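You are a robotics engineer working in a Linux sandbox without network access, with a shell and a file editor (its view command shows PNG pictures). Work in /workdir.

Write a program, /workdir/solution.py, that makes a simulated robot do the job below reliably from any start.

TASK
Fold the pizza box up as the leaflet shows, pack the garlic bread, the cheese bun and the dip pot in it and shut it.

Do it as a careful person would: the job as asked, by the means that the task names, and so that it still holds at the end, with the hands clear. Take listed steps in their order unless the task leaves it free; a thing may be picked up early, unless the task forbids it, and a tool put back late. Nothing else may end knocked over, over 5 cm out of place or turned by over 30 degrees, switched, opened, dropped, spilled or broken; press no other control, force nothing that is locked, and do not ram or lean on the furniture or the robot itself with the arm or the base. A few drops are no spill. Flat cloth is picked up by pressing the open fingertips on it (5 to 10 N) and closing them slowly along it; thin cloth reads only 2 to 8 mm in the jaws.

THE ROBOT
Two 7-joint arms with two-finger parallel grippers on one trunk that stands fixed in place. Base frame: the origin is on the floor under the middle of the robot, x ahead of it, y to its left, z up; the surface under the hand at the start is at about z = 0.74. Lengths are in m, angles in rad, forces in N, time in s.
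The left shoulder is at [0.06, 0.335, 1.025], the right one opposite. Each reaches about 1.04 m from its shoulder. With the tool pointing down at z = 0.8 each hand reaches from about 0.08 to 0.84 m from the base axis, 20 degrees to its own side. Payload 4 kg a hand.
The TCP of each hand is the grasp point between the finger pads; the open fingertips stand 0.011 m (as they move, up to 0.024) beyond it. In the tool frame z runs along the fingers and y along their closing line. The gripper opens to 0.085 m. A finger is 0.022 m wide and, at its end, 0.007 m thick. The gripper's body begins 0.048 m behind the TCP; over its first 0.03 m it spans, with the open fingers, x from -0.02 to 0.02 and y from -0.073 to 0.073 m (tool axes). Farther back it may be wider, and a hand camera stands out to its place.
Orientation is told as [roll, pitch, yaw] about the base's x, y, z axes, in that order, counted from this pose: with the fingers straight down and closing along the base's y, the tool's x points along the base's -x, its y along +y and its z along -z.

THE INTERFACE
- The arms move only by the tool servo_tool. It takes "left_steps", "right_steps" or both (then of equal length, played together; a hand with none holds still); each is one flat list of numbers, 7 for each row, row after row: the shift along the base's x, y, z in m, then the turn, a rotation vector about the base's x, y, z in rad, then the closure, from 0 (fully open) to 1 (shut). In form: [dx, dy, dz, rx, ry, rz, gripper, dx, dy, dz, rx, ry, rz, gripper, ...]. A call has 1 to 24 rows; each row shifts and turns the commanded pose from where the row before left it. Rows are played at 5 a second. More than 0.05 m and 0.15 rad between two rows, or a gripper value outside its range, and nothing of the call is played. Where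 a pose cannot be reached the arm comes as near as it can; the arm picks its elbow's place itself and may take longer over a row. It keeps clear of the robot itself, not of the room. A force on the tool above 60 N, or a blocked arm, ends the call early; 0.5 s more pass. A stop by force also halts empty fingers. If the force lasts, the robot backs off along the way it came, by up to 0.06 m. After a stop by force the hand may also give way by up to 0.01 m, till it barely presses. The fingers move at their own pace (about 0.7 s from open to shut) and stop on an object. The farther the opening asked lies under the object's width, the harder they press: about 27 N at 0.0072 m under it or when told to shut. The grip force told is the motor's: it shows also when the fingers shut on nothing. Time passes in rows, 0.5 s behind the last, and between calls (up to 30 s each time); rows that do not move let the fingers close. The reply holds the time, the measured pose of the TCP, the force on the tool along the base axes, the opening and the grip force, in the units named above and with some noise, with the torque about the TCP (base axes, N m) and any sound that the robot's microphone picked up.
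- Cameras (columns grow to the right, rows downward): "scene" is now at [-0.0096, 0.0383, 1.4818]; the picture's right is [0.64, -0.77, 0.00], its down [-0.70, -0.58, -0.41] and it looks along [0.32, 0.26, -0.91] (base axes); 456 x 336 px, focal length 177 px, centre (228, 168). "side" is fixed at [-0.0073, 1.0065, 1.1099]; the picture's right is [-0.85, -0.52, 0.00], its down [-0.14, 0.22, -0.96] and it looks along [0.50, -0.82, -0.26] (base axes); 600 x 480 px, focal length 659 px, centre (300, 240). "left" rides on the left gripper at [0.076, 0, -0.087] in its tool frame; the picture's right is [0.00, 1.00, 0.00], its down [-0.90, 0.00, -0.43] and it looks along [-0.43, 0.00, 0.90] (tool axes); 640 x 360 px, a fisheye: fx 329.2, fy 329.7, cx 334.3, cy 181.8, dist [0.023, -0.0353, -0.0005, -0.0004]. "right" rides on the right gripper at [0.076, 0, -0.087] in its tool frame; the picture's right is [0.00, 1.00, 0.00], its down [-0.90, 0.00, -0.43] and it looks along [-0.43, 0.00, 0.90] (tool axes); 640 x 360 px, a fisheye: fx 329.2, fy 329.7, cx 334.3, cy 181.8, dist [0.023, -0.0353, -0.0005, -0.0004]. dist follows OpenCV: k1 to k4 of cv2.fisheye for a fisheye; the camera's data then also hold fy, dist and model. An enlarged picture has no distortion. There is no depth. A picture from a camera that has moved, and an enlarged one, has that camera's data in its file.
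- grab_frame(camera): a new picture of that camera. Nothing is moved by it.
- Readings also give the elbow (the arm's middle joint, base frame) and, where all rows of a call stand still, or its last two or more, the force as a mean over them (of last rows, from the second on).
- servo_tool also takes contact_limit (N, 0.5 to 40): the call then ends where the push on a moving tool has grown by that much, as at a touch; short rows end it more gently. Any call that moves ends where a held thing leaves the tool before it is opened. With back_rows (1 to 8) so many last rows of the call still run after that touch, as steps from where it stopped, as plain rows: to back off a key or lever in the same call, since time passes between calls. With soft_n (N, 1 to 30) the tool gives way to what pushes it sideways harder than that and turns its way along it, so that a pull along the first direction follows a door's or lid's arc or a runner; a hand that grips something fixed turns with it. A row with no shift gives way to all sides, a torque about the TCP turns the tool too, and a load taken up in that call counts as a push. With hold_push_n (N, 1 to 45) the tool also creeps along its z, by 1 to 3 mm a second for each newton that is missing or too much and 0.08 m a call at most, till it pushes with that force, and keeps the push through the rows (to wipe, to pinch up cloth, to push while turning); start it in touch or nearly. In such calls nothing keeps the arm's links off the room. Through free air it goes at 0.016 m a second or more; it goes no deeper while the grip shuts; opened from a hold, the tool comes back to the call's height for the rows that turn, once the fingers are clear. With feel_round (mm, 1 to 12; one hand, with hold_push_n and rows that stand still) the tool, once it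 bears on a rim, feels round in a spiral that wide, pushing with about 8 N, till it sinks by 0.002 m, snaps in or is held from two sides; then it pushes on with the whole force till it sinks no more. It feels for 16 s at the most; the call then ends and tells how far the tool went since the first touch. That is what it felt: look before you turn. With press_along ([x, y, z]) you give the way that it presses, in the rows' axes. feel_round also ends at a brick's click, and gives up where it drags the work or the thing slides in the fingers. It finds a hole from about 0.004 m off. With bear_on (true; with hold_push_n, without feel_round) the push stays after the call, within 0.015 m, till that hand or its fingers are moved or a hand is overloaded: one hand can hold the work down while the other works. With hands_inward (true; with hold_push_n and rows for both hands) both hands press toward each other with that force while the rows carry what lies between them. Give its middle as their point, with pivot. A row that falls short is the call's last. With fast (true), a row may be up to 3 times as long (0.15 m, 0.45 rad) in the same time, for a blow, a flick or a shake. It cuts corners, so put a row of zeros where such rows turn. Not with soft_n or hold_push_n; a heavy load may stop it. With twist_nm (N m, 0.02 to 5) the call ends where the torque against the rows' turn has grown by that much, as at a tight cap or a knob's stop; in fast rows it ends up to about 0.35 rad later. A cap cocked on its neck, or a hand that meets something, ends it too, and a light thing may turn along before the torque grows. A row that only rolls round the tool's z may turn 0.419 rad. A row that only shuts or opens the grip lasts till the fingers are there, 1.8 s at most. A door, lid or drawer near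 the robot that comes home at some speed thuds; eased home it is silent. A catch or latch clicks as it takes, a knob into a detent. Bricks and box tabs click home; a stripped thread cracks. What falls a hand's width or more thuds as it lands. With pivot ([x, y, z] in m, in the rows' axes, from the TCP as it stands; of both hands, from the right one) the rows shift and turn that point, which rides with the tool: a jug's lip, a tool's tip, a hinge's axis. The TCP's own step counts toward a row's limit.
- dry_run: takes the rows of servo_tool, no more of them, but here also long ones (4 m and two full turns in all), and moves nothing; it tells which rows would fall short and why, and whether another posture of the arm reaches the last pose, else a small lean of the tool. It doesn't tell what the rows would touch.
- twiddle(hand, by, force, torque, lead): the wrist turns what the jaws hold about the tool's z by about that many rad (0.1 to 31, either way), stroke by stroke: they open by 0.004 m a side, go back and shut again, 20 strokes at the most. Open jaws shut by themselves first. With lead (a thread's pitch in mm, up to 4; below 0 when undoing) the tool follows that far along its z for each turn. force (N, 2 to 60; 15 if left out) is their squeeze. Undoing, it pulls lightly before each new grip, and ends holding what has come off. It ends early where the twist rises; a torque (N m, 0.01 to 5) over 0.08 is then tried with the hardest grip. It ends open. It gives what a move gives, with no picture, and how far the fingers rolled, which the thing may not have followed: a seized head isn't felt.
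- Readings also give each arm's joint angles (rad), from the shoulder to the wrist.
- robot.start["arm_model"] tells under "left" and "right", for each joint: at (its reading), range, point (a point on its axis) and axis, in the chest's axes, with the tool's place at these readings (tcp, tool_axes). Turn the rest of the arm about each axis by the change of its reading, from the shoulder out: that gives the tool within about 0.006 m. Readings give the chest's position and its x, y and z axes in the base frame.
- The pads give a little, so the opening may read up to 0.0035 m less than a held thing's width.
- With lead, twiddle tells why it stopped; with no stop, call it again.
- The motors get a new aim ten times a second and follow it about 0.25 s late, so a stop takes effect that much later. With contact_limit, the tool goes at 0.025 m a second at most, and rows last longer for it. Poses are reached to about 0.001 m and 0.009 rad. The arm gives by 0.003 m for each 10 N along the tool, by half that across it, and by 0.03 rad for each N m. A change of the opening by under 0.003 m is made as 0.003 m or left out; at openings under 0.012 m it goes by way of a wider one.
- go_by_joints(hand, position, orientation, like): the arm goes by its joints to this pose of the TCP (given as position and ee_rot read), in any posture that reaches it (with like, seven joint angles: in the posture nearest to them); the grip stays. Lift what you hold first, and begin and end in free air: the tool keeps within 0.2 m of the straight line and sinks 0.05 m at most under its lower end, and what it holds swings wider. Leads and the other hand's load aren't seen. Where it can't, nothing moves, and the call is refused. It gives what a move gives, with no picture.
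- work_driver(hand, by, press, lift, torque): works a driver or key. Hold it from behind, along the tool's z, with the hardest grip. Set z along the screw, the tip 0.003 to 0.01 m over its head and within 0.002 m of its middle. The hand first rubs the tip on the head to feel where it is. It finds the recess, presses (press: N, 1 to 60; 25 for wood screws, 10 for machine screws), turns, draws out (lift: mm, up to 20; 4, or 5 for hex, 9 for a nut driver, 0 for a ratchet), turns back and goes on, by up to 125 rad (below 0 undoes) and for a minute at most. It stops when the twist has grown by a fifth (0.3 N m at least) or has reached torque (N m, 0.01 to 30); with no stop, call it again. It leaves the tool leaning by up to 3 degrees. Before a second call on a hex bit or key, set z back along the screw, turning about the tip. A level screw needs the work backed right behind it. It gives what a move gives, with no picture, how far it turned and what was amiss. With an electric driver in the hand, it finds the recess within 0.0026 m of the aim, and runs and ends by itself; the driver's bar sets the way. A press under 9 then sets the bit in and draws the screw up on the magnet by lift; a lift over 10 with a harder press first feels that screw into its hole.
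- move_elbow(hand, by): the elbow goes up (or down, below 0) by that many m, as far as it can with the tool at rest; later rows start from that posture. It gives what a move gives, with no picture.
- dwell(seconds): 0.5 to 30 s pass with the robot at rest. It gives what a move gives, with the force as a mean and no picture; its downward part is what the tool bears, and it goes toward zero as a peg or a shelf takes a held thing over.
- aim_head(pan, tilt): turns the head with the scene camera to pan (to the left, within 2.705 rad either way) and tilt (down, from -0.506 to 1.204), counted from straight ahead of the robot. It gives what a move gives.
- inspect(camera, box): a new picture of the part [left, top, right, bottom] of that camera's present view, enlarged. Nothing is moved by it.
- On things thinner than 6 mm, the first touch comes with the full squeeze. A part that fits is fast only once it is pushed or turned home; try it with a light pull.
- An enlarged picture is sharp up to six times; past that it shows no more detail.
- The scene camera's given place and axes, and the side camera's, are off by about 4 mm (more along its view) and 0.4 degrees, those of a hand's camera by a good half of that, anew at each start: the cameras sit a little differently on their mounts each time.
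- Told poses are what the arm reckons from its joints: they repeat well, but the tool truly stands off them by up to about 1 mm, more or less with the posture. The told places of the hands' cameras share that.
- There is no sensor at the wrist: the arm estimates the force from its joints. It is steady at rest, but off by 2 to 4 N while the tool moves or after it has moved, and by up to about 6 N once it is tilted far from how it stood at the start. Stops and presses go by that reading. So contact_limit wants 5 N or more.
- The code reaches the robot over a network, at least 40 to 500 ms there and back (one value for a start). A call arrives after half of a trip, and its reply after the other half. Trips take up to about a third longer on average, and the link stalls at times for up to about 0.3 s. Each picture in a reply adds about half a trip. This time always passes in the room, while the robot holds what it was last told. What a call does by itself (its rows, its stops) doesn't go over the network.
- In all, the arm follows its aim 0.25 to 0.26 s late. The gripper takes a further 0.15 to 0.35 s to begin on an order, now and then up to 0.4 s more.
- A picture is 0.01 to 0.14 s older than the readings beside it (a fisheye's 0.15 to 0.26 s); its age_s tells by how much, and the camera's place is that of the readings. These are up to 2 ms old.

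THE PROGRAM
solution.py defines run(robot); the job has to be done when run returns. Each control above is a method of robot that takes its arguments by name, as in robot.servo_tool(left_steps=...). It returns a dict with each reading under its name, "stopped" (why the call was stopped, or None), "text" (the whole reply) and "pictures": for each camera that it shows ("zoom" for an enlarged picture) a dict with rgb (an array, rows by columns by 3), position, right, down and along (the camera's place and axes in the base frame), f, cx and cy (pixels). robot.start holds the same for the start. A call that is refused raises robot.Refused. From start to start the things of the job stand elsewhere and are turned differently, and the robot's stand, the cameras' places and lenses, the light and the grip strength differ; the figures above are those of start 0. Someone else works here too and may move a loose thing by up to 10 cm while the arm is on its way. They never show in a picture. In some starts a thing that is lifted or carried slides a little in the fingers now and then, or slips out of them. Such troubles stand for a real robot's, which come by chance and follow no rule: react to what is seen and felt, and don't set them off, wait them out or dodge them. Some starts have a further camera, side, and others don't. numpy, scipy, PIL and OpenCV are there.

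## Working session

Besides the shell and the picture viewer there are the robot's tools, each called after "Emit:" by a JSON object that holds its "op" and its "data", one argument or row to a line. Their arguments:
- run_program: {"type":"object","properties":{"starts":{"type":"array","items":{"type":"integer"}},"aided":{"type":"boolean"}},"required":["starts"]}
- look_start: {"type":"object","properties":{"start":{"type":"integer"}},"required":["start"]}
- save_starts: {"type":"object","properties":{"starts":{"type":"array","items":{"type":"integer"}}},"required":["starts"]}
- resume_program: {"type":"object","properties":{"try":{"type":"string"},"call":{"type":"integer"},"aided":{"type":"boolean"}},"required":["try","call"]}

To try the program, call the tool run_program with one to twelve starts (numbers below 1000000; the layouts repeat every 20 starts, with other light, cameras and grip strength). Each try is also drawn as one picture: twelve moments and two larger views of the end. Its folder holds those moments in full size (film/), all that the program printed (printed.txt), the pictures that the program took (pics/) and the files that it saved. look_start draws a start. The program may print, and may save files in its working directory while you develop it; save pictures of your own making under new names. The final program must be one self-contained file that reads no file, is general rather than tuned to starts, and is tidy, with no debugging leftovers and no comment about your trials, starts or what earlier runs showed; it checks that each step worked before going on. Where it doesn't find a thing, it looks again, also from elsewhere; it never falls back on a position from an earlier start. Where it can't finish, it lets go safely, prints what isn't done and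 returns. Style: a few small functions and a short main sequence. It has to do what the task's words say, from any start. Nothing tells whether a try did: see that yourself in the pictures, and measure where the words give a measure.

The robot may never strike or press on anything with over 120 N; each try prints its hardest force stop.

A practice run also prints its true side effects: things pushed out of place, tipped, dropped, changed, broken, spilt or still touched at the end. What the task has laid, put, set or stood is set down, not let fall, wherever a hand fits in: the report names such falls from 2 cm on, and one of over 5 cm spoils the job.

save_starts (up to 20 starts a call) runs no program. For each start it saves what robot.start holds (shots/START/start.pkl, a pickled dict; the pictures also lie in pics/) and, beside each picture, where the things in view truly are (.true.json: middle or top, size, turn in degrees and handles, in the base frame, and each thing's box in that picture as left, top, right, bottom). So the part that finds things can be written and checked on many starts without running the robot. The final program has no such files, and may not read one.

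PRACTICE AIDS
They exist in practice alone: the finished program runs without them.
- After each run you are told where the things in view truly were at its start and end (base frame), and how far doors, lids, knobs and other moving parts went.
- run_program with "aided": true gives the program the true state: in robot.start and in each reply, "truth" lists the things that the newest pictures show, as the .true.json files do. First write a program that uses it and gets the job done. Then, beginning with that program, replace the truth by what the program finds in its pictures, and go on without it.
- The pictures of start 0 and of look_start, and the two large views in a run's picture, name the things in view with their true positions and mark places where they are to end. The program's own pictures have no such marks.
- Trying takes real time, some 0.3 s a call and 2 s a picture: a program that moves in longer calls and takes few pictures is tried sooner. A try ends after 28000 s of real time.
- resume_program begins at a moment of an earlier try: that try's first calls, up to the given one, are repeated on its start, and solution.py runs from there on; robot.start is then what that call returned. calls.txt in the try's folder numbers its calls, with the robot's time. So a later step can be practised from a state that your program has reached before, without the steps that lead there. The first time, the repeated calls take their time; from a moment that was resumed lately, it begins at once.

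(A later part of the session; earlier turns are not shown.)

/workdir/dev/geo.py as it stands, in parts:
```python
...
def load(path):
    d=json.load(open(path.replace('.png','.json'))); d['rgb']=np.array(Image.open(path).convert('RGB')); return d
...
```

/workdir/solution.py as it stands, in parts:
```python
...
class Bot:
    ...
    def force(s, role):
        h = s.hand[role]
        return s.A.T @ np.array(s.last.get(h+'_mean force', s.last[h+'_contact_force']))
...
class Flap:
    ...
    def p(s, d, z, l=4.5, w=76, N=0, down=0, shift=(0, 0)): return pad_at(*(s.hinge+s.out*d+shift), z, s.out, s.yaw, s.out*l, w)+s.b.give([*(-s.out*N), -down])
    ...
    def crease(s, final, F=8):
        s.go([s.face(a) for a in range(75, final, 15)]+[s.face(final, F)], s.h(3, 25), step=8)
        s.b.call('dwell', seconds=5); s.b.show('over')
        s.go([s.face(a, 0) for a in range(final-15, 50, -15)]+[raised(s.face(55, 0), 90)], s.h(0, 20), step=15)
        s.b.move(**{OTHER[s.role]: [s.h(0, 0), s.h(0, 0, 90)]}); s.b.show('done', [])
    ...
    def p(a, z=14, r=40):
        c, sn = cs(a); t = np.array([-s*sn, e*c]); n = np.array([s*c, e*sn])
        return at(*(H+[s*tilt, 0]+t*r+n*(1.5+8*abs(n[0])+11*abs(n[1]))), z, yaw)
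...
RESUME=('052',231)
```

```bash
mkdir -p /workdir/src; cd /workdir; cat > src/1_arms.py <<'EOF'
"""Folds a pizza box from its flat blank, packs the bread, the bun and the dip in it and shuts it.

Lengths are in mm and angles in degrees. Motions are written in the box's frame: the origin lies under the
middle of its floor, y points to the lid, x away from the robot and z up from the table. That frame is
mirrored when the lid lies to the right, and the hands are named after their end of the box: front and lid.
"""
import re
from contextlib import contextmanager
from dataclasses import dataclass

import cv2
import numpy as np
from scipy.ndimage import distance_transform_edt, map_coordinates
from scipy.optimize import least_squares
from scipy.spatial.transform import Rotation

TABLE = 740.0
TOOL_DOWN = np.diag([-1.0, 1.0, -1.0])
ARM_GIVE = np.array([[0.62, 0, 0.25], [0, 0.5, 0], [0.25, 0, 0.65]])    # mm per N, base axes
OTHER = {'front': 'lid', 'lid': 'front'}
INWARD = {'front': -90, 'lid': 90}                                      # yaw that turns a hand's camera to the other hand


class Trouble(Exception):
    """A step did not work."""


class Slipped(Trouble):
    """A carried thing left the fingers."""


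# ---------------------------------------------------------------- poses and arms

def unit(angle):
    return np.array([np.cos(np.radians(angle)), np.sin(np.radians(angle))])


def turn(vector):
    return Rotation.from_rotvec(np.radians(vector)).as_matrix()


def wrap(angle, period=360):
    return (angle + period / 2) % period - period / 2


def at(x, y, z, yaw, lean=(0, 0), opening=0):
    """A hand's pose: the point between its fingertips, its yaw, the lean of its top toward x and y, its opening."""
    return np.array([x, y, z, yaw, *lean, opening], float)


def axes_of(pose):
    return turn([-pose[5], pose[4], 0]) @ turn([0, 0, pose[3]]) @ TOOL_DOWN


def pad_at(x, y, z, toward, yaw, lean, opening):
    """The pose in which the pad that lies `toward` has the inner edge of its tip at x, y, z."""
    pose = at(x, y, z, yaw, lean, opening)
    closing = axes_of(pose)[:, 1]
    pose[:3] -= closing * np.sign(closing[:2] @ toward) * opening / 2
    return pose


def above(pose, z=100):
    return np.r_[pose[:2], max(z, pose[2]), pose[3:]]


def finger_reach(opening):
    """How far the fingertips stand beyond the TCP."""
    return np.sqrt(57.15 ** 2 - (opening / 2 - 5.27) ** 2) - 32.8


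class Frame:
    """The box's frame at x, y of the base, with the lid to the left at heading 0."""

    def __init__(self, x, y, heading):
        self.place = np.array([x, y, wrap(heading)], float)
        self.mirror = 1 if unit(heading)[0] > 0 else -1
        self.origin = np.array([x, y, TABLE])
        self.axes = turn([0, 0, heading]) @ np.diag([self.mirror, 1, 1])

    def to_base(self, points):
        return self.origin + np.asarray(points, float) @ self.axes.T

    def from_base(self, points):
        return (np.asarray(points, float) - self.origin) @ self.axes

    def side(self, hand):
        return 'left' if (hand == 'lid') == (self.mirror > 0) else 'right'


class Arms:
    """Moves both hands along poses of the box's frame."""

    def __init__(self, robot):
        self.robot, self.reading, self.frame = robot, robot.start, Frame(450, 0, 0)
        self.aim = {side: self.measured(side) for side in ('left', 'right')}
        self.opening = {side: min(85, 1000 * self.reading[side + '_opening']) for side in self.aim}
        self.heard = ''

    def measured(self, side):
        axes = Rotation.from_euler('xyz', self.reading[side + '_ee_rot']).as_matrix() @ TOOL_DOWN
        return 1000 * np.array(self.reading[side + '_position']), axes

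    def read(self, hand, name):
        return self.reading[f'{self.frame.side(hand)}_{name}']

    def pose(self, hand):
        """The pose last asked for; its yaw counts the turns of the wrist."""
        side = self.frame.side(hand)
        tcp, axes = self.aim[side]
        tip = self.frame.from_base(tcp + axes[:, 2] * finger_reach(self.opening[side]))
        axes = self.frame.axes.T @ axes @ np.diag([1, self.frame.mirror, 1])
        lean = np.degrees(-axes[:2, 2] / np.sinc(np.arccos(min(1, -axes[2, 2])) / np.pi))
        upright = turn([lean[1], -lean[0], 0]) @ axes @ TOOL_DOWN
        wrist = np.sign(INWARD[hand]) * (137 - np.degrees(self.read(hand, 'joint angles')[6]))
        yaw = wrist + wrap(np.degrees(np.arctan2(upright[1, 0], upright[0, 0])) - wrist)
        return at(*tip, yaw, lean, self.opening[side])

    def push(self, *force):
        """What to add to a pose in touch so that the hand pushes with this force."""
        return np.r_[self.frame.axes.T @ ARM_GIVE @ self.frame.axes @ force, 0, 0, 0, 0]

    def row(self, hand, pose):
        side = self.frame.side(hand)
        axes = self.frame.axes @ axes_of(pose) @ np.diag([1, self.frame.mirror, 1])
        tcp = self.frame.to_base(pose[:3]) - axes[:, 2] * finger_reach(pose[6])
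        last_tcp, last_axes = self.aim[side]
        self.aim[side], self.opening[side] = (tcp, axes), pose[6]
        spin = Rotation.from_matrix(axes @ last_axes.T).as_rotvec()
        return np.r_[(tcp - last_tcp) / 1000, spin, np.clip(1 - pose[6] / 85, 0, 1)].tolist()

    def move(self, paths, step=35, swing=8, rest=0, carrying=False):
        """Takes each hand through its pose or list of poses, `step` mm and `swing` degrees a row at most."""
        last = {hand: self.pose(hand) for hand in OTHER}
        paths = {hand: np.atleast_2d(path) for hand, path in paths.items()}
        todo = []
        for i in range(max(map(len, paths.values()))):
            goal = {**last, **{hand: path[min(i, len(path) - 1)] for hand, path in paths.items()}}
            ways = [goal[hand] - last[hand] for hand in paths]
            rows = int(max(max(np.linalg.norm(w[:3]) / step, np.linalg.norm(w[3:6]) / swing) for w in ways) + 0.999)
            todo += [{hand: last[hand] + (goal[hand] - last[hand]) * t for hand in goal}
                     for t in np.linspace(0, 1, max(rows, 1) + 1)[1:]]
            last = goal
        todo += [last] * rest
        moving = list(paths)
        while todo:
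            played = self.play(todo[:24], moving, carrying)
            if played < len(todo[:24]):
                moving = list(OTHER)
            todo = todo[played:]

    def play(self, poses, hands, carrying):
        """Plays one call and tells how many of its rows are done."""
        steps = {self.frame.side(hand) + '_steps': sum((self.row(hand, p[hand]) for p in poses), []) for hand in hands}
        self.reading = self.robot.servo_tool(**steps)
        text, stopped = self.reading['text'], self.reading['stopped']
        self.heard += ' '.join(re.findall(r'heard: .*', text))
        if not stopped and 'out of reach' not in text:
            return len(poses)
        self.aim = {side: self.measured(side) for side in self.aim}
        if 'held thing left' not in text:
            raise Trouble(f'an arm was stopped ({stopped or "out of reach"})')
        if carrying:
            raise Slipped('it slipped from the fingers')
        return int(re.search(r'in row (\d+)', text)[1]) - 1

    def wait(self, seconds):
        self.reading = self.robot.dwell(seconds=seconds)

    def retire(self, hands=('front', 'lid')):
        """Lifts the hands straight up and takes them out of the head camera's way."""
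        self.move({hand: above(self.pose(hand)) for hand in hands}, step=20)
        self.move({hand: at(0, {'front': -300, 'lid': 440}[hand], 160, INWARD[hand]) for hand in hands})


EOF
cat > src/3_fold.py <<'EOF'
# ---------------------------------------------------------------- folding

def holder(hand, x, y, z=7):
    """Shut fingers that lean away from the other hand; at z = 7 they touch card that lies flat."""
    return at(x, y, z, INWARD[hand], (0, 25 * np.sign(INWARD[hand])))


@contextmanager
def held_down(arms, hand, start, spot, force=20):
    """Brings `hand` to `start` while the other one pins the box at `spot`; afterwards both leave."""
    other = OTHER[hand]
    pin = holder(other, *spot)
    arms.move({hand: [above(start), above(start, 8)], other: [above(pin), above(pin, 14)]})
    arms.move({hand: start, other: pin + arms.push(0, 0, -force)}, step=4)
    yield pin + arms.push(0, 0, -force)
    arms.move({hand: above(arms.pose(hand))}, step=15)
    arms.move({other: above(pin, 15)}, step=10)
    arms.retire()


@dataclass
class Flap:
    """A flap that turns about a level crease, and how the hands get at it."""
    name: str
    hand: str
    hinge: tuple        # the point of the crease where it is lifted
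    out: tuple          # from the crease to the free edge
    length: float
    yaw: float
    pin: tuple          # where the other hand holds the box, in line with the push
    dodge: float = 0    # shift along y that keeps the hands apart once the flap is up

    def pad(self, far, z, lean=4.5, opening=76, y=0):
        """The outer pad of the open hand, `far` out from the crease."""
        out = np.array(self.out)
        return pad_at(*(self.hinge + out * far + (0, y)), z, out, self.yaw, out * lean, opening)

    def push(self, arms, inward, down=0):
        return arms.push(*(-inward * np.array(self.out)), -down)


def drag_up(arms, flap, pin, force):
    """Presses a pad against the flap's edge and lifts the edge by friction, which starts the crease."""
    def edge(angle, press, slip=0):
        return flap.pad(*(flap.length * unit(angle) - (0, slip))) + flap.push(arms, press, angle == 0)

    def braced(press):
        return pin + flap.push(arms, -press)

    hand, other = flap.hand, OTHER[flap.hand]
    arms.move({hand: [edge(0, 0), edge(0, force)], other: [pin, braced(0.8 * force)]}, step=5)
    arc = [edge(a, force - 0.2 * max(0, a - 16), 0.05 * a) for a in range(4, 41, 4)]
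    arms.move({hand: arc, other: braced(0.7 * force)}, rest=6)
    arms.move({hand: [edge(30, 8), edge(22, 0), edge(18, -8), flap.pad(flap.length + 6, 2)],
               other: [braced(7), braced(3), pin]}, step=6)


def lift_flap(arms, flap):
    """Lifts a flap off the table and bends it past upright; it springs back about half way."""
    def edge(angle, press):
        opening = np.interp(angle, [20, 65], [76, 40])
        return flap.pad(*(flap.length * unit(angle) - (0, 11)), opening=opening) + flap.push(arms, press)

    def face(angle, press):
        (cos, sin), r = unit(angle), 0.72 * flap.length
        y = np.interp(angle, [65, 110], [0, flap.dodge])
        pad = flap.pad(r * cos + 1.5 * sin, 1.5 + r * sin - 1.5 * cos, 4, 30, y)
        return pad + flap.push(arms, press * sin, -press * cos)

    hand, other = flap.hand, OTHER[flap.hand]
    with held_down(arms, hand, flap.pad(flap.length + 6, -1), flap.pin, 32) as pin:
        drag_up(arms, flap, pin, 20)
        arc = ((17, 11), (25, 12), (35, 11), (45, 9), (55, 7), (65, 5))
        arms.move({hand: [flap.pad(flap.length, 2)] + [edge(*a) for a in arc],
                   other: [pin] + [pin + flap.push(arms, -0.7 * press) for _, press in arc]}, step=6)
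        arms.move({hand: [face(a, 4) for a in (75, 90, 105, 120)]}, step=8)
        arms.move({hand: [face(a, 0) for a in (105, 90, 70, 50)], other: pin}, step=15)


def overbend(arms, flap, start, final, force):
    """Bends a lifted flap over with the shut fingers, so that it springs back to about 0.58 of `final`."""
    out, r = np.array(flap.out), 0.75 * flap.length
    away = np.sign(INWARD[flap.hand])

    def fingers(angle, press=0):
        cos, sin = unit(angle)
        far = (flap.length if angle < 90 else r) * cos + 1.5 * sin + 7
        place = flap.hinge + out * far + (0, 1.25 * flap.dodge)
        return at(*place, 1.5 + r * sin - 1.5 * cos, flap.yaw) + flap.push(arms, press * sin, -press * cos)

    with held_down(arms, flap.hand, fingers(start), np.array(flap.pin) * (0.7, 1) - (0, 75 * away)):
        arms.move({flap.hand: [fingers(a, 3) for a in np.arange(start + 15, final, 15)] + [fingers(final, force)]}, step=8)
        arms.wait(5)
        arms.move({flap.hand: [fingers(a) for a in np.arange(final - 15, 55, -15)]}, step=15)


def swing_ear(arms, hand, side, final):
    """Swings an ear of an upright side wall round into the box, far enough that it springs back square."""
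    end = np.sign(INWARD[hand])

    def fingers(angle):
        cos, sin = unit(angle)
        along, normal = np.array([-side * sin, end * cos]), np.array([side * cos, end * sin])
        place = (side * 81.4, end * 83.3) + 40 * along + normal * (1.5 + np.abs(normal) @ (8, 11))
        return at(*place, 14, INWARD[hand])

    with held_down(arms, hand, fingers(-62), (0, -55 * end)):
        arms.move({hand: [fingers(a) for a in [*np.arange(-45, final, 15), final]]}, step=12)
        arms.wait(4)
        arms.move({hand: [fingers(a) for a in [*np.arange(final - 20, 65, -20), 65]]}, step=15)


def raise_front(arms):
    """Lifts the far end of the front wall's three panels, then wedges under it and bends the wall upright."""
    end = Flap('top', 'front', (0, -135.5), (0, -1), 51.5, 0, (0, 62))
    wall = Flap('front', 'front', (0, -86.6), (0, -1), 100.4, 0, (0, 62))

    def under(angle, r, lean, opening=76):
        return wall.pad(*(r * unit(angle) + (0, 1.5)), lean, opening)

    with held_down(arms, 'front', end.pad(end.length + 6, -1), end.pin, 32) as pin:
        drag_up(arms, end, pin, 16)
        arms.move({'front': under(1, 104, 25)})
        up = [(1, 94, 25), (15, 88, 28), (30, 86, 30), (45, 84, 25), (60, 82, 20),
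              (75, 80, 20, 45), (90, 80, 20, 30), (103, 80, 20, 30)]
        arms.move({'front': [under(*u) for u in up], 'lid': pin + wall.push(arms, -3)}, step=6)
        arms.wait(3)
        arms.move({'front': [under(a, r, 20, 30) for a, r in ((80, 80), (60, 85), (45, 100), (45, 150))]}, step=10)


def roll_front(arms):
    """Rolls the wall top and the inner wall over the ears, and rocks the pinch till the tabs are past the floor."""
    def inner_pad(y, z, lean, opening=45):
        return pad_at(0, y, z, (0, 1), 0, (0, -lean), opening)

    def folding(angle):
        cos, sin = unit(angle)
        y, z, lean = -80.5 + 30 * sin + 1.5 * cos, 50 - 30 * cos + 1.5 * sin, 0.42 * angle
        return inner_pad(y, z, lean, (y + 89) / unit(lean)[0]) + arms.push(0, 0, -8 * sin)

    def pinch(lean, opening):
        return pad_at(0, -89, 15, (0, -1), 0, (0, -lean), opening)

    with held_down(arms, 'front', inner_pad(-170, 60, 25), (0, 62), 22):
        over = ((-140, 66, 25), (-115, 78, 25), (-92, 84, 28), (-75, 84, 30), (-62, 76, 35), (-54, 65, 38))
        arms.move({'front': [inner_pad(*o) for o in over]}, step=8)
        for angle in (95, 85, 75, 60, 45, 30):
            arms.move({'front': folding(angle)}, step=5, swing=3, rest=2)
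        for rock in [(14, 20), (18, 14), (10, 12), (16, 10), (5, 8)] + [(14, 6), (0, 5)] * 5:
            arms.move({'front': pinch(*rock)}, step=5, swing=3, rest=2)
            if arms.read('front', 'opening') < 0.0115:
                break
        arms.move({'front': pinch(0, 5)}, swing=3)
        arms.move({'front': [at(0, -83.3, 20, 0, opening=w) for w in (12, 12, 18, 18, 24)]}, rest=3)


def press_front(arms):
    """Presses the wall top, which clicks the tabs into their slots."""
    top = at(0, -83.3, 52, -90)
    arms.move({'front': [above(top), above(top, 62)]})
    arms.move({'front': top + arms.push(0, 0, -25)}, step=3, rest=3)
    arms.move({'front': above(top, 62)}, step=5)
    arms.retire(['front'])


def on_lid(back, lid, r, inside=0):
    """y and z of the point `r` along the lid from its crease, at these angles of the back wall and the lid."""
    return np.array([86.7, 1.5]) + 47.9 * unit(back) + r * unit(back + lid) + inside * unit(back + lid + 90)


def behind_lid(back):
    """Shut fingers behind the lid's far edge."""
    return at(0, *(on_lid(back, 0, 163, -1.5) + (11, -20)), 90, (0, 15))


def raise_back(arms, flap_angle):
    """Lifts the lid by its flap, then pushes it from behind till the back wall has stood upright."""
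    def on_flap(angle, opening, far=16):
        place = on_lid(angle, 0, 163.2) + far * unit(angle + flap_angle)
        return at(0, *place, 0, (0, 90 - flap_angle - 1.1 * angle), opening)

    pin = holder('front', 0, -40)
    arms.move({'lid': [on_flap(0, 30, 120), on_flap(0, 30)], 'front': [above(pin), above(pin, 15)]}, step=25)
    arms.move({'lid': on_flap(0, 0), 'front': pin + arms.push(0, 0, -22)}, step=5, rest=5)
    arms.move({'lid': [on_flap(a, 0) for a in (15, 30, 42)]}, step=12)
    arms.wait(3)
    arms.move({'lid': [on_flap(30, 0), on_flap(20, 0), on_flap(20, 30)]}, step=12, rest=4)
    clear = behind_lid(10) + at(0, 50, 0, 0)
    arms.move({'lid': [on_flap(20, 30, 80), above(clear, 200), clear]}, step=20)
    arms.move({'lid': [behind_lid(a) for a in range(10, 101, 10)]}, step=15)
    arms.wait(5)
    arms.move({'lid': [behind_lid(a) for a in range(90, 19, -10)] + [clear], 'front': [pin + arms.push(0, 0, -22)] * 8 + [above(pin, 15)]}, step=15)
    arms.retire()


def shut_lid(arms):
    """Swings the lid over, tucks its flap behind the front wall and lowers it home."""
    def on_wall(z):
        return at(0, -85, z, -270, (0, -33))

    def fingertip(lid, r, lean, opening):
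        return pad_at(0, *on_lid(90, lid, r, -8.5), (0, -1), 0, (0, lean), opening)

    def astride(lid):
        """One finger on the lid and one behind the back wall, which takes the push on the flap."""
        back, top = np.array([88.2, 36]), on_lid(90, lid, 60, -1.5)
        y, z = back - top
        return at(0, *(back + top) / 2, 0, (0, np.degrees(np.arctan2(-z, y))), np.hypot(y, z))

    def tucking(lid, flap):
        tip = on_lid(90, lid, 163.2) + 39 * unit(90 + lid + flap) + 1.5 * unit(lid + flap)
        return at(0, *(tip - (11, 10)), -270)

    clear = behind_lid(10) + at(0, 50, 0, 0)
    arms.move({'front': [above(on_wall(130)) - at(0, 80, 0, 0), on_wall(130), on_wall(62)], 'lid': [above(clear, 160), clear]})
    arms.move({'front': on_wall(53) + arms.push(0, 0, -18)}, step=5)
    arms.move({'lid': [behind_lid(a) for a in range(10, 91, 10)]}, step=15)
    arms.move({'lid': [at(0, *on_lid(90, 15, 135, -11), 45, (0, 25)), fingertip(25, 120, 35, 0), fingertip(35, 100, 45, 40)]}, step=10)
    arms.move({'lid': [astride(a) for a in (44, 54, 64)]}, step=6)
    arms.move({'front': [on_wall(58), at(0, -135, 75, -270, (0, -20)), tucking(62, 42)]}, step=10)
    tuck = ((62, 60), (62, 75), (62, 90), (65, 100), (69, 103), (72, 103))
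    arms.move({'lid': [astride(lid + 3) for lid, _ in tuck], 'front': [tucking(*t) for t in tuck]}, step=4)
    enter = ((78, -84), (81, -85), (85, -90))
    arms.move({'lid': [astride(lid) for lid, _ in enter], 'front': [at(0, y, 54, -270, (0, -5)) for _, y in enter]}, step=3)
    arms.move({'front': [at(0, -110, 75, -270, (0, -5)), at(0, -110, 110, -270), at(0, -60, 110, -270), at(0, -60, 75, -270)]}, step=15)
    arms.move({'lid': astride(90), 'front': at(0, -60, 50.5, -270)}, step=3, rest=5)
    arms.move({'lid': above(astride(90), 120) + at(0, 30, 0, 0), 'front': at(0, -60, 120, -270)}, step=10)
    arms.retire()


def slide_box(arms, goal):
    """Drags the flat blank under both hands to where `goal` lies."""
    start, spots = arms.frame, {'front': (0, -40), 'lid': (0, 216)}
    pins = {hand: holder(hand, *spot, 1) for hand, spot in spots.items()}
    arms.move({hand: [above(pin, 120), above(pin, 14)] for hand, pin in pins.items()})
    arms.move(pins, step=4)
    way = goal.place - start.place
    way[2] = wrap(way[2])
    paths = {hand: [] for hand in spots}
    for part in [(t, 0, t) for t in (0.25, 0.5, 0.75, 1)] + [(1, 1, 1)]:
        frame = Frame(*(start.place + way * part))
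        spin = way[2] * part[2] * start.mirror
        for hand, pin in pins.items():
            lean = turn([0, 0, spin])[:2, :2] @ pin[4:6]
            paths[hand].append(at(*start.from_base(frame.to_base(pin[:3])), pin[3] + spin, lean))
    arms.move(paths, step=10)
    arms.frame = goal
    arms.retire()


EOF
cat > src/4_food.py <<'EOF'
# ---------------------------------------------------------------- the food

def grasp_yaw(arms, name, foods):
    """The yaw of the hand that closes across the bread, or that passes the other foods widest."""
    place, heading = foods[name]
    if name == 'bread':
        along = arms.frame.axes[:2, :2].T @ unit(heading)
        return wrap(np.degrees(np.arctan2(along[1], along[0])) + 70, 180) - 70
    others = [p for other in foods if other != name for p in footprint(other, *foods[other])]

    def room(yaw):
        closing = arms.frame.axes[:2, :2] @ unit(yaw + 90)
        return min([55] + [np.linalg.norm(place + 42 * s * closing - p) for s in (-1, 1) for p in others])

    return max((0, -30, -60, -90, -120, -150), key=room)


def footprint(name, place, heading):
    """Points along a food's middle; it reaches 27 mm from them at most."""
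    return place + np.outer((-38, 0, 38) if name == 'bread' else (0,), unit(heading))


def reach_for(arms, eyes, name, foods):
    """Brings the open front hand just over a food, as its own camera sees it, and tells that pose."""
    for _ in range(6):
        x, y, _ = arms.frame.from_base([*foods[name][0], 0])
        over = at(x, y, 45, grasp_yaw(arms, name, foods), opening=FOODS[name].width + 22)
        if np.linalg.norm((over - arms.pose('front'))[:2]) < 12 and abs(over[3] - arms.pose('front')[3]) < 15:
            return over
        arms.move({'front': [above(arms.pose('front'), 90), above(over, 90), over]}, rest=1)
        seen = eyes.food_under_hand(name)
        if seen:
            foods[name] = seen
        else:
            arms.retire(['front'])
            foods.update(eyes.find_foods())
    raise Trouble(f'cannot get over the {name}')


def pick(arms, eyes, name, foods):
    """Takes a food, tightening by a millimetre at a time so that it gets no dent; tells the grip's pose."""
    food = FOODS[name]
    grip = reach_for(arms, eyes, name, foods)
    arms.move({'front': grip})
    grip[2] = food.grip_height
    arms.move({'front': grip}, step=10)
    for opening in food.first_grip - np.arange(6):
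        for grip[6] in (opening + 7, opening):
            arms.move({'front': grip}, rest=2)
        if arms.read('front', 'grasp_force') > 2:
            return grip
    raise Slipped(f'no hold on the {name}')


def carry(arms, name, grip, goal, obstacles):
    """Carries a food low over the table, higher only past obstacles (x, y, radius, top), and sets it down."""
    way = np.linspace(grip, goal, 2 + int(np.linalg.norm((goal - grip)[:2]) / 15))
    reach = FOODS[name].length / 2 + 20
    for pose in way:
        tops = [top for x, y, radius, top in obstacles if np.hypot(pose[0] - x, pose[1] - y) < radius + reach]
        pose[2] = grip[2] + max(tops + [4]) + 9
    arms.move({'front': way}, step=20, carrying=True)
    if arms.read('front', 'grasp_force') < 0.6:
        raise Slipped(f'the {name} is gone')
    arms.move({'front': [above(goal, goal[2] + 8)]}, step=12, carrying=True)
    arms.move({'front': goal}, step=3)
    goal = goal + at(0, 0, 0, 0, opening=13)
    arms.move({'front': goal}, rest=3)
    arms.move({'front': above(goal, 90)}, step=15)


def move_food(arms, eyes, name, spot, floor, walls=()):
    """Sets a food down at `spot` of the box's frame, `floor` above the table."""
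    for _ in range(4):
        foods = eyes.find_foods()
        try:
            grip = pick(arms, eyes, name, foods)
            others = [(*arms.frame.from_base([*p, 0])[:2], 27, 28)
                      for other in foods if other != name for p in footprint(other, *foods[other])]
            carry(arms, name, grip, at(*spot, grip[2] + floor + 0.5, 0, opening=grip[6]), others + list(walls))
            arms.retire(['front'])
            return
        except Slipped:
            arms.move({'front': arms.pose('front') + at(0, 0, 0, 0, opening=15)}, rest=3)
            arms.retire(['front'])
    raise Trouble(f'cannot move the {name}')


EOF
cat > src/2_eyes.py <<'EOF'
@dataclass
class Food:
    length: float
    width: float
    height: float
    grip_height: float      # of the fingertips over its foot
    first_grip: float       # the widest opening that may hold it
    aside: tuple            # where it waits while the box is folded
    packed: tuple


FOODS = {'bun': Food(54, 54, 26, 8, 49, (-5, -320), (-36, -25)),
         'dip': Food(50, 50, 27, 11, 49, (-78, -320), (36, -25)),
         'bread': Food(118, 42, 22, 8, 39.5, (100, -320), (0, 48))}


EOF
cat > src/5_main.py <<'EOF'
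SIDES = [Flap(name, 'front', (s * 81.4, 0), (s, 0), 48, -90, (-s * 44, 0), -35) for name, s in (('near side', -1), ('far side', 1))]
WINGS = [Flap(name, 'lid', (s * 77, 230), (s, 0), 39, 90, (-s * 44, 230), 20) for name, s in (('near wing', -1), ('far wing', 1))]
LID_FLAP = Flap('flap', 'lid', (0, 297.8), (0, 1), 39, 0, (0, 170))
WALLS = [(x, y, 15, 52) for x in range(-80, 81, 20) for y in range(-80, 81, 20) if 80 in (abs(x), abs(y))]


def clear_table(arms, eyes):
    arms.move({'lid': at(0, 420, 240, 90, opening=85), 'front': at(0, -420, 240, -90, opening=85)})
    arms.frame = goal = eyes.survey()
    for name, food in FOODS.items():
        move_food(arms, eyes, name, food.aside, 0)


def place_box(arms, eyes):
    goal = arms.frame
    for _ in range(3):
        eyes.locate('flat')
        off = arms.frame.place - goal.place
        if np.hypot(*off[:2]) < 12 and abs(wrap(off[2])) < 4:
            break
        slide_box(arms, goal)
    eyes.calibrate()


def fold_sides(arms, eyes):
    for side in SIDES:
        lift_flap(arms, side)
        eyes.locate('lift')
        overbend(arms, side, 45, 152, 15)
        eyes.locate('over')


def front_ears(arms, eyes):
    for side in (1, -1):
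        swing_ear(arms, 'front', side, 155)
        eyes.locate('ear')
    for side in SIDES:
        overbend(arms, side, 60, 94, 6)
        eyes.locate('square')


def front_wall(arms, eyes):
    raise_front(arms)
    eyes.locate('front')


def front_roll(arms, eyes):
    roll_front(arms)
    eyes.locate('rolled')
    press_front(arms)
    eyes.locate('locked')


def back_ears(arms, eyes):
    for side in (1, -1):
        swing_ear(arms, 'lid', side, 155)
        eyes.locate('ear')


def wings(arms, eyes):
    for wing in WINGS:
        lift_flap(arms, wing)
        eyes.locate('lift')
        overbend(arms, wing, 45, 163, 6)
        eyes.locate('over')
    lift_flap(arms, LID_FLAP)
    eyes.locate('flap')


def back_wall(arms, eyes):
    raise_back(arms, 58)
    eyes.locate('back')


def pack(arms, eyes):
    for name in ('bread', 'bun', 'dip'):
        move_food(arms, eyes, name, FOODS[name].packed, 3, WALLS)
        eyes.locate(name)


def shut(arms, eyes):
    shut_lid(arms)
    eyes.locate('shut')


STEPS = [clear_table, place_box, fold_sides, front_ears, front_wall, front_roll, back_ears, wings, back_wall, pack, shut]
EOF
cat > dev/wrap0.py <<'EOF'


# ================= dev: truth-driven eyes that save pictures
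import pickle, glob, json, traceback
np.set_printoptions(precision=1, suppress=True, linewidth=200)
class Spy:
    def __init__(s, robot): s._r = robot; s.start = robot.start; s.Refused = robot.Refused; s.n = 0; s.T = {}; s.seen = set(); s.note(robot.start)
    def note(s, r):
        s.T.update({t['name'].replace('pizza box ', ''): t for t in r.get('truth', [])}); s.seen = {t['name'].replace('pizza box ', '') for t in r.get('truth', [])}
        return r
    def __getattr__(s, name):
        def call(**kw):
            s.n += 1; r = s.note(getattr(s._r, name)(**kw))
            if name == 'servo_tool':
                odd = [l for l in r['text'].split('\n') if not l.startswith(('clock', 'left_', 'right_', 'chest', 'head pan', 'left joints allow', 'right joints allow', 'stops so far'))]
                if odd: print('   !', s.n, ' | '.join(odd)[:150].replace('; the commanded pose is now the measured one', ''))
            return r
        return call
    def frame(s):
        T = s.T
        L = {'left side': (-81.4, 0), 'right side': (81.4, 0), 'front wall': (0, -86.6), 'back wall': (0, 86.6)}
        if all(abs(T.get(n, {'now': 0})['now']) < 1 for n in ('back wall', 'lid')): L.update({'lid': (0, 134.6), 'lid flap': (0, 297.8), 'left lid wing': (-77, 216.5), 'right lid wing': (77, 216.5)})
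        L = {n: v for n, v in L.items() if n in s.seen and T[n]['pivot'][2] < 0.7445}
        if len(L) < 2:
            b = T['pizza box']; return Frame(b['centre'][0]*1000, b['centre'][1]*1000, b['yaw'])
        a = np.array([complex(*v) for v in L.values()]); b = np.array([complex(*T[n]['pivot'][:2]) for n in L])*1000
        q = np.sum((b-b.mean())*np.conj(a-a.mean())); q /= abs(q); c = b.mean()-q*a.mean()
        return Frame(c.real, c.imag, np.degrees(np.angle(q)))
    def angles(s, m):
        out = {}
        for n, t in s.T.items():
            if 'now' in t:
                k = n.replace('left', 'near' if m > 0 else 'far').replace('right', 'far' if m > 0 else 'near')
                out[''.join(w[0] for w in k.split())] = t['now']
        return out
EDGE = [.22, .39, .38, .23, .32, .38, .27, .34, .18, .37, .38, .33, .23, .33, .23, .28, .17, .32, .34, .28]
NAMES = {'bread': 'garlic bread', 'bun': 'cheese bun', 'dip': 'dip pot'}
class TrueEyes:
    def __init__(s, arms): s.arms = arms; s.k = 0; s.last = {}
    def save(s, tag, pics):
        r = s.arms.robot; s.k += 1
        pickle.dump(dict(tag=tag, pics=pics, T=dict(r.T), seen=set(r.seen), place=r.frame().place, believed=s.arms.frame.place), open(f'look_{r.n:03d}_{tag}.pkl', 'wb'))
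    def survey(s):
        r = s.arms.robot; r.aim_head(pan=0.0, tilt=1.02); s.pic = r.grab_frame(camera='scene')['pictures']['scene']; s.save('survey', [s.pic])
        f = r.frame(); x = max(450, 1000*min(r.T[n]['centre'][0] for n in NAMES.values())+110) if f.place[0] > 470 else 410
        return Frame(x, -80*f.mirror, 0 if f.mirror > 0 else 180)
    def zoom(s, P, half):
        pic = s.pic; P = P/1000-pic['position']; z = P @ pic['along']; u = pic['f']*(P @ pic['right'])/z+pic['cx']; v = pic['f']*(P @ pic['down'])/z+pic['cy']
        a = pic['f']*half/1000/z; b = a*336/456
        return s.arms.robot.inspect(camera='scene', box=[int(round(k)) for k in (u-a, v-b, u+a, v+b)])['pictures']['zoom']
    def food(s, n): t = s.arms.robot.T[NAMES[n]]; return np.array(t['centre'][:2])*1000, t['yaw']
    def find_foods(s):
        s.save('foods', [s.arms.robot.grab_frame(camera='scene')['pictures']['scene']]); return {n: s.food(n) for n in NAMES}
    def food_under_hand(s, n):
        side = s.arms.frame.side('front'); s.save('under_'+n, [s.arms.robot.grab_frame(camera=side)['pictures'][side]]); return s.food(n)
    def calibrate(s):
        side = s.arms.frame.side('front'); pics = []
        for yaw in (0, -90, -180):
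            s.arms.move({'front': at(0, 30, 200, yaw, opening=85)}, rest=2); pics.append(s.arms.robot.grab_frame(camera=side)['pictures'][side])
        s.save('calib', pics); s.arms.retire(['front']); s.locate('calibrated')
    def locate(s, tag):
        r = s.arms.robot; r.grab_frame(camera='scene'); old = s.arms.frame; T, seen = dict(r.T), set(r.seen); f = s.arms.frame = r.frame()
        pics = [s.zoom(f.to_base([0, y, 20]), 175) for y in (-45, 200)]; r.seen = seen; s.save(tag, pics)
        A = r.angles(f.mirror); ch = {k: v for k, v in A.items() if abs(v-s.last.get(k, 0)) >= 0.8}; s.last.update(ch)
        print(f"#{r.n} {s.arms.reading['clock']:.0f}s {tag} box{old.from_base(f.origin)[:2]} {wrap(f.place[2]-old.place[2]):.1f}d", ' '.join(f'{k}={v:.0f}' for k, v in sorted(ch.items())))
def run(robot):
    r = Spy(robot); arms = Arms(r); eyes = TrueEyes(arms); first = 0
    if RESUME:
        first, r.n, r.T, A, E = pickle.load(open(glob.glob(f'/workdir/runs/{RESUME[0]}*/state_{RESUME[1]}.pkl')[0], 'rb'))
        arms.__dict__.update(A); eyes.__dict__.update(E)
    try:
        for i in range(first, min(LAST, len(STEPS))):
            pickle.dump((i, r.n, r.T, {k: v for k, v in arms.__dict__.items() if k != 'robot'}, {k: v for k, v in eyes.__dict__.items() if k != 'arms'}), open(f'state_{r.n}.pkl', 'wb'))
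            print(f'== {STEPS[i].__name__} from call {r.n}'); STEPS[i](arms, eyes)
    except Trouble as e: print('TROUBLE', r.n, e, {h: arms.pose(h) for h in OTHER}, [f'{f.name}:{f.lineno}' for f in traceback.extract_tb(e.__traceback__)])
EOF
cat > dev/mk.sh <<'EOF'
#!/bin/bash
# mk.sh WRAP [LAST] [TRY CALL]
cd /workdir; (cat src/[1-5]_*.py dev/$1; echo "LAST=${2:-99}"; if [ -n "$3" ]; then echo "RESUME=('$3',$4)"; else echo "RESUME=()"; fi) > solution.py; python3 -m py_compile solution.py
EOF
dev/mk.sh wrap0.py
```

```text
(no output)
```

Emit:
{"op": "run_program", "data": {
  "starts": [8,0],
  "aided": true
}}

```text
start 8: the program crashed; ended at 0 s after 0 calls; force stops 0; side effects: none; picture: runs/054_start8/film.png
truly, at the start (base frame, m): pizza box middle [0.463, 0.09, 0.741], turned -174.0 degrees; garlic bread middle [0.236, 0.094, 0.751], turned -81.0 degrees; pizza box inside top [0.463, 0.089, 0.743], turned -174.0 degrees; cheese bun middle [0.253, -0.045, 0.753], turned 25.0 degrees; dip pot middle [0.229, -0.185, 0.753], turned 29.0 degrees; pizza box left front ear middle [0.555, 0.214, 0.741], turned to -0.0 degrees (shut 90.0, open 0.0); pizza box front wall middle [0.451, 0.2, 0.741], turned to -0.0 degrees (shut 90.0, open 0.0); pizza box wall top middle [0.448, 0.228, 0.741], turned to -0.0 degrees (shut 90.0, open 0.0); pizza box inner wall middle [0.445, 0.254, 0.741], turned to 0.0 degrees (shut 90.0, open 0.0); pizza box left side middle [0.568, 0.102, 0.741], turned to 0.0 degrees (shut 90.0, open 0.0); pizza box lid flap middle [0.498, -0.225, 0.741], turned to 0.0 degrees (shut 90.0, open 0.0); pizza box right front ear middle [0.346, 0.19, 0.741], turned to -0.0 degrees (shut 90.0, open 0.0); pizza box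 lid middle [0.487, -0.125, 0.741], turned to 0.0 degrees (shut 90.0, open 0.0); pizza box right side middle [0.358, 0.079, 0.741], turned to 0.0 degrees (shut 90.0, open 0.0); pizza box left lid wing middle [0.582, -0.117, 0.741], turned to 0.0 degrees (shut 90.0, open 0.0); pizza box right lid wing middle [0.392, -0.138, 0.741], turned to 0.0 degrees (shut 90.0, open 0.0)
truly, at the end (base frame, m): pizza box middle [0.463, 0.09, 0.741], turned -174.0 degrees; garlic bread middle [0.236, 0.094, 0.751], turned -81.0 degrees; pizza box inside top [0.463, 0.089, 0.743], turned -174.0 degrees; cheese bun middle [0.253, -0.045, 0.753], turned 25.0 degrees; dip pot middle [0.229, -0.185, 0.753], turned 29.0 degrees; pizza box left front ear middle [0.555, 0.214, 0.741], turned to -0.0 degrees (shut 90.0, open 0.0); pizza box front wall middle [0.451, 0.2, 0.741], turned to -0.0 degrees (shut 90.0, open 0.0); pizza box wall top middle [0.448, 0.228, 0.741], turned to -0.0 degrees (shut 90.0, open 0.0); pizza box inner wall middle [0.445, 0.254, 0.741], turned to 0.0 degrees (shut 90.0, open 0.0); pizza box left side middle [0.568, 0.102, 0.741], turned to 0.0 degrees (shut 90.0, open 0.0); pizza box lid flap middle [0.498, -0.225, 0.741], turned to 0.0 degrees (shut 90.0, open 0.0); pizza box right front ear middle [0.346, 0.19, 0.741], turned to -0.0 degrees (shut 90.0, open 0.0); pizza box lid middle [0.487, -0.125, 0.741], turned to 0.0 degrees (shut 90.0, open 0.0); pizza box right side middle [0.358, 0.079, 0.741], turned to 0.0 degrees (shut 90.0, open 0.0); pizza box left lid wing middle [0.582, -0.117, 0.741], turned to 0.0 degrees (shut 90.0, open 0.0); pizza box right lid wing middle [0.392, -0.138, 0.741], turned to 0.0 degrees (shut 90.0, open 0.0)
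truly, parts that move: pizza box left front ear turns from 90 (shut) to 0 (open) degrees: -0 at the start, -0 to -0 on the way, -0 at the end; pizza box front wall turns from 90 (shut) to 0 (open) degrees: -0 at the start, -0 to -0 on the way, -0 at the end; pizza box wall top turns from 90 (shut) to 0 (open) degrees: -0 at the start, -0 to -0 on the way, -0 at the end; pizza box inner wall turns from 90 (shut) to 0 (open) degrees: 0 at the start, 0 to 0 on the way, 0 at the end; pizza box left side turns from 90 (shut) to 0 (open) degrees: 0 at the start, 0 to 0 on the way, 0 at the end; pizza box lid flap turns from 90 (shut) to 0 (open) degrees: 0 at the start, 0 to 0 on the way, 0 at the end; pizza box right front ear turns from 90 (shut) to 0 (open) degrees: -0 at the start, -0 to -0 on the way, -0 at the end; pizza box lid turns from 90 (shut) to 0 (open) degrees: 0 at the start, 0 to 0 on the way, 0 at the end
Traceback (most recent call last):
  File "solution.py", line 688, in run
    pickle.dump((i, r.n, r.T, {k: v for k, v in arms.__dict__.items() if k != 'robot'}, {k: v for k, v in eyes.__dict__.items() if k != 'arms'}), open(f'state_{r.n}.pkl', 'wb'))
    ~~~~~~~~~~~^^^^^^^^^^^^^^^^^^^^^^^^^^^^^^^^^^^^^^^^^^^^^^^^^^^^^^^^^^^^^^^^^^^^^^^^^^^^^^^^^^^^^^^^^^^^^^^^^^^^^^^^^^^^^^^^^^^^^^^^^^^^^^^^^^^^^^^^^^^^^^^^^^^^^^^^^^^^^^^^^^
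_pickle.PicklingError: Can't pickle <class '<run_path>.Frame'>: import of module '<run_path>' failed

start 0: the program crashed; ended at 0 s after 0 calls; force stops 0; side effects: none; picture: runs/054_start0/film.png
truly, at the start (base frame, m): pizza box middle [0.465, 0.181, 0.741], turned -19.0 degrees; garlic bread middle [0.289, 0.276, 0.751], turned -94.0 degrees; pizza box inside top [0.466, 0.183, 0.743], turned -19.0 degrees; cheese bun middle [0.244, 0.143, 0.753], turned -46.0 degrees; dip pot middle [0.306, -0.038, 0.753], turned 166.0 degrees; pizza box lid flap middle [0.569, 0.481, 0.741], turned to 0.0 degrees (shut 90.0, open 0.0); pizza box left lid wing middle [0.447, 0.42, 0.741], turned to 0.0 degrees (shut 90.0, open 0.0); pizza box lid middle [0.536, 0.386, 0.741], turned to 0.0 degrees (shut 90.0, open 0.0); pizza box right lid wing middle [0.627, 0.357, 0.741], turned to 0.0 degrees (shut 90.0, open 0.0); pizza box inner wall middle [0.411, 0.025, 0.741], turned to 0.0 degrees (shut 90.0, open 0.0); pizza box wall top middle [0.42, 0.051, 0.741], turned to -0.0 degrees (shut 90.0, open 0.0); pizza box front wall middle [0.429, 0.076, 0.741], turned to -0.0 degrees (shut 90.0, open 0.0); pizza box left front ear middle [0.329, 0.109, 0.741], turned to -0.0 degrees (shut 90.0, open 0.0); pizza box back wall middle [0.501, 0.286, 0.741], turned to -0.0 degrees (shut 90.0, open 0.0); pizza box left back ear middle [0.402, 0.32, 0.741], turned to 0.0 degrees (shut 90.0, open 0.0); pizza box right front ear middle [0.528, 0.04, 0.741], turned to -0.0 degrees (shut 90.0, open 0.0)
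truly, at the end (base frame, m): pizza box middle [0.465, 0.181, 0.741], turned -19.0 degrees; garlic bread middle [0.289, 0.276, 0.751], turned -94.0 degrees; pizza box inside top [0.466, 0.183, 0.743], turned -19.0 degrees; cheese bun middle [0.244, 0.143, 0.753], turned -46.0 degrees; dip pot middle [0.306, -0.038, 0.753], turned 166.0 degrees; pizza box lid flap middle [0.569, 0.481, 0.741], turned to 0.0 degrees (shut 90.0, open 0.0); pizza box left lid wing middle [0.447, 0.42, 0.741], turned to 0.0 degrees (shut 90.0, open 0.0); pizza box lid middle [0.536, 0.386, 0.741], turned to 0.0 degrees (shut 90.0, open 0.0); pizza box right lid wing middle [0.627, 0.357, 0.741], turned to 0.0 degrees (shut 90.0, open 0.0); pizza box inner wall middle [0.411, 0.025, 0.741], turned to 0.0 degrees (shut 90.0, open 0.0); pizza box wall top middle [0.42, 0.051, 0.741], turned to -0.0 degrees (shut 90.0, open 0.0); pizza box front wall middle [0.429, 0.076, 0.741], turned to -0.0 degrees (shut 90.0, open 0.0); pizza box left front ear middle [0.329, 0.109, 0.741], turned to -0.0 degrees (shut 90.0, open 0.0); pizza box back wall middle [0.501, 0.286, 0.741], turned to -0.0 degrees (shut 90.0, open 0.0); pizza box left back ear middle [0.402, 0.32, 0.741], turned to 0.0 degrees (shut 90.0, open 0.0); pizza box right front ear middle [0.528, 0.04, 0.741], turned to -0.0 degrees (shut 90.0, open 0.0)
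truly, parts that move: pizza box lid flap turns from 90 (shut) to 0 (open) degrees: 0 at the start, 0 to 0 on the way, 0 at the end; pizza box left lid wing turns from 90 (shut) to 0 (open) degrees: 0 at the start, 0 to 0 on the way, 0 at the end; pizza box lid turns from 90 (shut) to 0 (open) degrees: 0 at the start, 0 to 0 on the way, 0 at the end; pizza box right lid wing turns from 90 (shut) to 0 (open) degrees: 0 at the start, 0 to 0 on the way, 0 at the end; pizza box inner wall turns from 90 (shut) to 0 (open) degrees: 0 at the start, 0 to 0 on the way, 0 at the end; pizza box wall top turns from 90 (shut) to 0 (open) degrees: -0 at the start, -0 to -0 on the way, -0 at the end; pizza box front wall turns from 90 (shut) to 0 (open) degrees: -0 at the start, -0 to -0 on the way, -0 at the end; pizza box left front ear turns from 90 (shut) to 0 (open) degrees: -0 at the start, -0 to -0 on the way, -0 at the end
Traceback (most recent call last):
  File "solution.py", line 688, in run
    pickle.dump((i, r.n, r.T, {k: v for k, v in arms.__dict__.items() if k != 'robot'}, {k: v for k, v in eyes.__dict__.items() if k != 'arms'}), open(f'state_{r.n}.pkl', 'wb'))
    ~~~~~~~~~~~^^^^^^^^^^^^^^^^^^^^^^^^^^^^^^^^^^^^^^^^^^^^^^^^^^^^^^^^^^^^^^^^^^^^^^^^^^^^^^^^^^^^^^^^^^^^^^^^^^^^^^^^^^^^^^^^^^^^^^^^^^^^^^^^^^^^^^^^^^^^^^^^^^^^^^^^^^^^^^^^^^
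_pickle.PicklingError: Can't pickle <class '<run_path>.Frame'>: import of module '<run_path>' failed
```

```bash
cd /workdir; python3 - <<'EOF'
s=open('dev/wrap0.py').read()
s=s.replace("arms.__dict__.update(A); eyes.__dict__.update(E)","arms.__dict__.update(A); eyes.__dict__.update(E); arms.frame = Frame(*A['frame'])")
s=s.replace("{k: v for k, v in arms.__dict__.items() if k != 'robot'}","{k: v.place if k == 'frame' else v for k, v in arms.__dict__.items() if k != 'robot'}")
open('dev/wrap0.py','w').write(s)
EOF
cat > dev/mock.py <<'EOF'
"""kinematic stand-in: catches python errors and row limits"""
import sys, os, pickle, json, glob, runpy, numpy as np
from scipy.spatial.transform import Rotation as R
S = int(sys.argv[1]) if len(sys.argv) > 1 else 8
class Robot:
    class Refused(Exception): pass
    def __init__(s):
        s.start = pickle.load(open(f'/workdir/shots/{S}/start.pkl', 'rb')); T = {}
        for f in glob.glob(f'/workdir/shots/{S}/pics/*.true.json'):
            for t in json.load(open(f))['things']: T[t['name']] = t
        s.start['truth'] = list(T.values()); s.r = dict(s.start); s.rows = 0
    def servo_tool(s, **kw):
        r = s.r = dict(s.r); r['text'] = 'clock'; r['stopped'] = None
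        for h in ('left', 'right'):
            if h+'_steps' not in kw: continue
            rows = np.reshape(kw[h+'_steps'], (-1, 7)); assert 1 <= len(rows) <= 24
            for w in rows:
                assert np.linalg.norm(w[:3]) <= 0.05 and np.linalg.norm(w[3:6]) <= 0.15, (h, w)
                r[h+'_position'] = np.array(r[h+'_position'])+w[:3]
                r[h+'_ee_rot'] = (R.from_rotvec(w[3:6])*R.from_euler('xyz', r[h+'_ee_rot'])).as_euler('xyz')
                q = list(r[h+'_joint angles']); q[6] += w[5]*(-1 if h == 'left' else 1)*-1*-1*-1*-1 if False else w[5]*(1 if h == 'right' else -1)*SIGN[h]; r[h+'_joint angles'] = q
                r[h+'_opening'] = 0.085*(1-w[6]); r[h+'_grasp_force'] = 3
        r['clock'] += len(rows)*0.2+0.7
        return r
    def dwell(s, seconds): s.r['clock'] += seconds; return s.r
    def aim_head(s, **k): return s.r
    def grab_frame(s, camera): return s.start
    def inspect(s, **k): return {**s.start, 'pictures': {'zoom': s.start['pictures']['scene']}}
SIGN = {'left': 1, 'right': 1}
os.makedirs('/tmp/mock', exist_ok=True); os.chdir('/tmp/mock')
runpy.run_path('/workdir/solution.py')['run'](Robot())
EOF
sed -i "s/q\[6\] += w\[5\]\*(-1 if h == 'left' else 1)\*-1\*-1\*-1\*-1 if False else /q[6] += /" dev/mock.py
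dev/mk.sh wrap0.py; python3 dev/mock.py 8 | cut -c1-150 | tail -40; python3 - <<'EOF'
import pickle
st=pickle.load(open('/workdir/shots/8/start.pkl','rb')); print(st['arm_model']['right']['axis'][6], st['arm_model']['left']['axis'][6])
import numpy as np
for s in range(20):
    st=pickle.load(open(f'/workdir/shots/{s}/start.pkl','rb')); print(s,np.round(st['left_joint angles'],1),np.round(st['right_joint angles'],1))
EOF
```

```text
== clear_table from call 0
== place_box from call 48
#51 86s flat box[ 52.8 -10.4] 6.4d 
#59 98s flat box[ 52.8 -10.4] 6.4d 
#67 109s flat box[ 52.8 -10.4] 6.4d 
#83 135s calibrated box[ 52.8 -10.4] 6.4d 
== fold_sides from call 83
#98 164s lift box[0. 0.] 0.0d 
#110 187s over box[0. 0.] 0.0d 
#125 216s lift box[0. 0.] 0.0d 
#137 240s over box[0. 0.] 0.0d 
== front_ears from call 137
#149 265s ear box[0. 0.] 0.0d 
#161 290s ear box[0. 0.] 0.0d 
#173 311s square box[0. 0.] 0.0d 
#185 332s square box[0. 0.] 0.0d 
== front_wall from call 185
#202 367s front box[0. 0.] 0.0d 
== front_roll from call 202
#224 406s rolled box[0. 0.] 0.0d 
#232 417s locked box[0. 0.] 0.0d 
== back_ears from call 232
#244 441s ear box[0. 0.] 0.0d 
#256 465s ear box[0. 0.] 0.0d 
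== wings from call 256
#271 494s lift box[0. 0.] 0.0d 
#283 518s over box[0. 0.] 0.0d 
#298 547s lift box[0. 0.] 0.0d 
#310 572s over box[0. 0.] 0.0d 
#325 600s flap box[0. 0.] 0.0d 
== back_wall from call 325
#342 647s back box[0. 0.] 0.0d 
== pack from call 342
#359 670s bread box[0. 0.] 0.0d 
#376 694s bun box[0. 0.] 0.0d 
#394 723s dip box[0. 0.] 0.0d 
== shut from call 394
#412 771s shut box[0. 0.] 0.0d 
[-0.0008, -0.0014, 1.0] [0.0008, -0.0002, -1.0]
0 [ 0.   0.6  0.7  1.4 -0.4  1.3 -2.4] [ 0.7  0.3 -0.1  1.5  0.   1.3  2.4]
1 [-0.2  0.4 -0.6  1.5  0.2  1.4  2.8] [-0.5  0.6 -1.3  1.4  0.6  1.5  2.4]
2 [-0.2  0.5 -0.9  1.3  0.4  1.5  2.5] [-0.2  0.5 -0.9  1.4  0.4  1.4  2.5]
3 [ 0.1  0.4 -0.5  1.5  0.2  1.4  2.5] [-0.5  0.5 -1.   1.6  0.4  1.3  2.6]
4 [-0.1  0.4 -0.5  1.5  0.2  1.3  2.7] [-0.3  0.6 -0.9  1.5  0.4  1.3  2.5]
5 [ 0.   0.4 -0.6  1.5  0.2  1.4  2.5] [ 0.4  0.6  0.9  1.4 -0.5  1.4 -2.7]
6 [-0.2  0.4 -0.7  1.5  0.3  1.3  2.6] [ 0.1  0.4 -0.6  1.4  0.2  1.4  2.4]
7 [-0.2  0.3 -0.8  1.5  0.3  1.5  2.5] [-0.7  0.6 -1.4  1.5  0.6  1.5  2.5]
8 [-0.2  0.5 -0.7  1.5  0.3  1.3  2.6] [-0.4  0.6 -1.1  1.4  0.5  1.5  2.4]
9 [ 0.3  0.4 -0.4  1.3  0.1  1.4  2.5] [-0.4  0.6 -1.1  1.5  0.5  1.4  2.4]
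10 [ 0.4  0.5 -0.4  1.4  0.2  1.3  2.4] [ 0.5  0.4  1.   1.5 -0.3  1.4 -2.6]
11 [ 0.1  0.3 -0.5  1.4  0.2  1.4  2.5] [-0.8  0.7 -1.5  1.6  0.7  1.5  2.4]
12 [-0.3  0.7 -1.1  1.4  0.6  1.4  2.3] [-0.6  0.6 -1.3  1.5  0.6  1.5  2.4]
13 [ 0.   0.5 -0.6  1.3  0.3  1.4  2.5] [-0.3  0.3 -0.9  1.5  0.2  1.4  2.6]
14 [ 0.1  0.5 -0.5  1.4  0.2  1.3  2.6] [-0.7  0.6 -1.4  1.5  0.6  1.5  2.5]
15 [-0.5  0.4 -1.   1.5  0.3  1.4  2.7] [-0.2  0.5 -0.9  1.3  0.4  1.4  2.5]
16 [ 0.4  0.5 -0.3  1.4  0.2  1.2  2.4] [ 0.5  0.5  1.1  1.4 -0.4  1.5 -2.6]
17 [ 0.5  0.5  0.8  1.5 -0.4  1.3 -2.8] [ 0.6  0.3 -0.1  1.5  0.   1.3  2.3]
18 [ 0.7  0.4 -0.1  1.5  0.   1.3  2.3] [ 0.7  0.4  1.3  1.6 -0.4  1.5 -2.5]
19 [ 0.2  0.6  0.9  1.4 -0.5  1.3 -2.5] [ 0.7  0.3 -0.1  1.5  0.   1.4  2.3]
```

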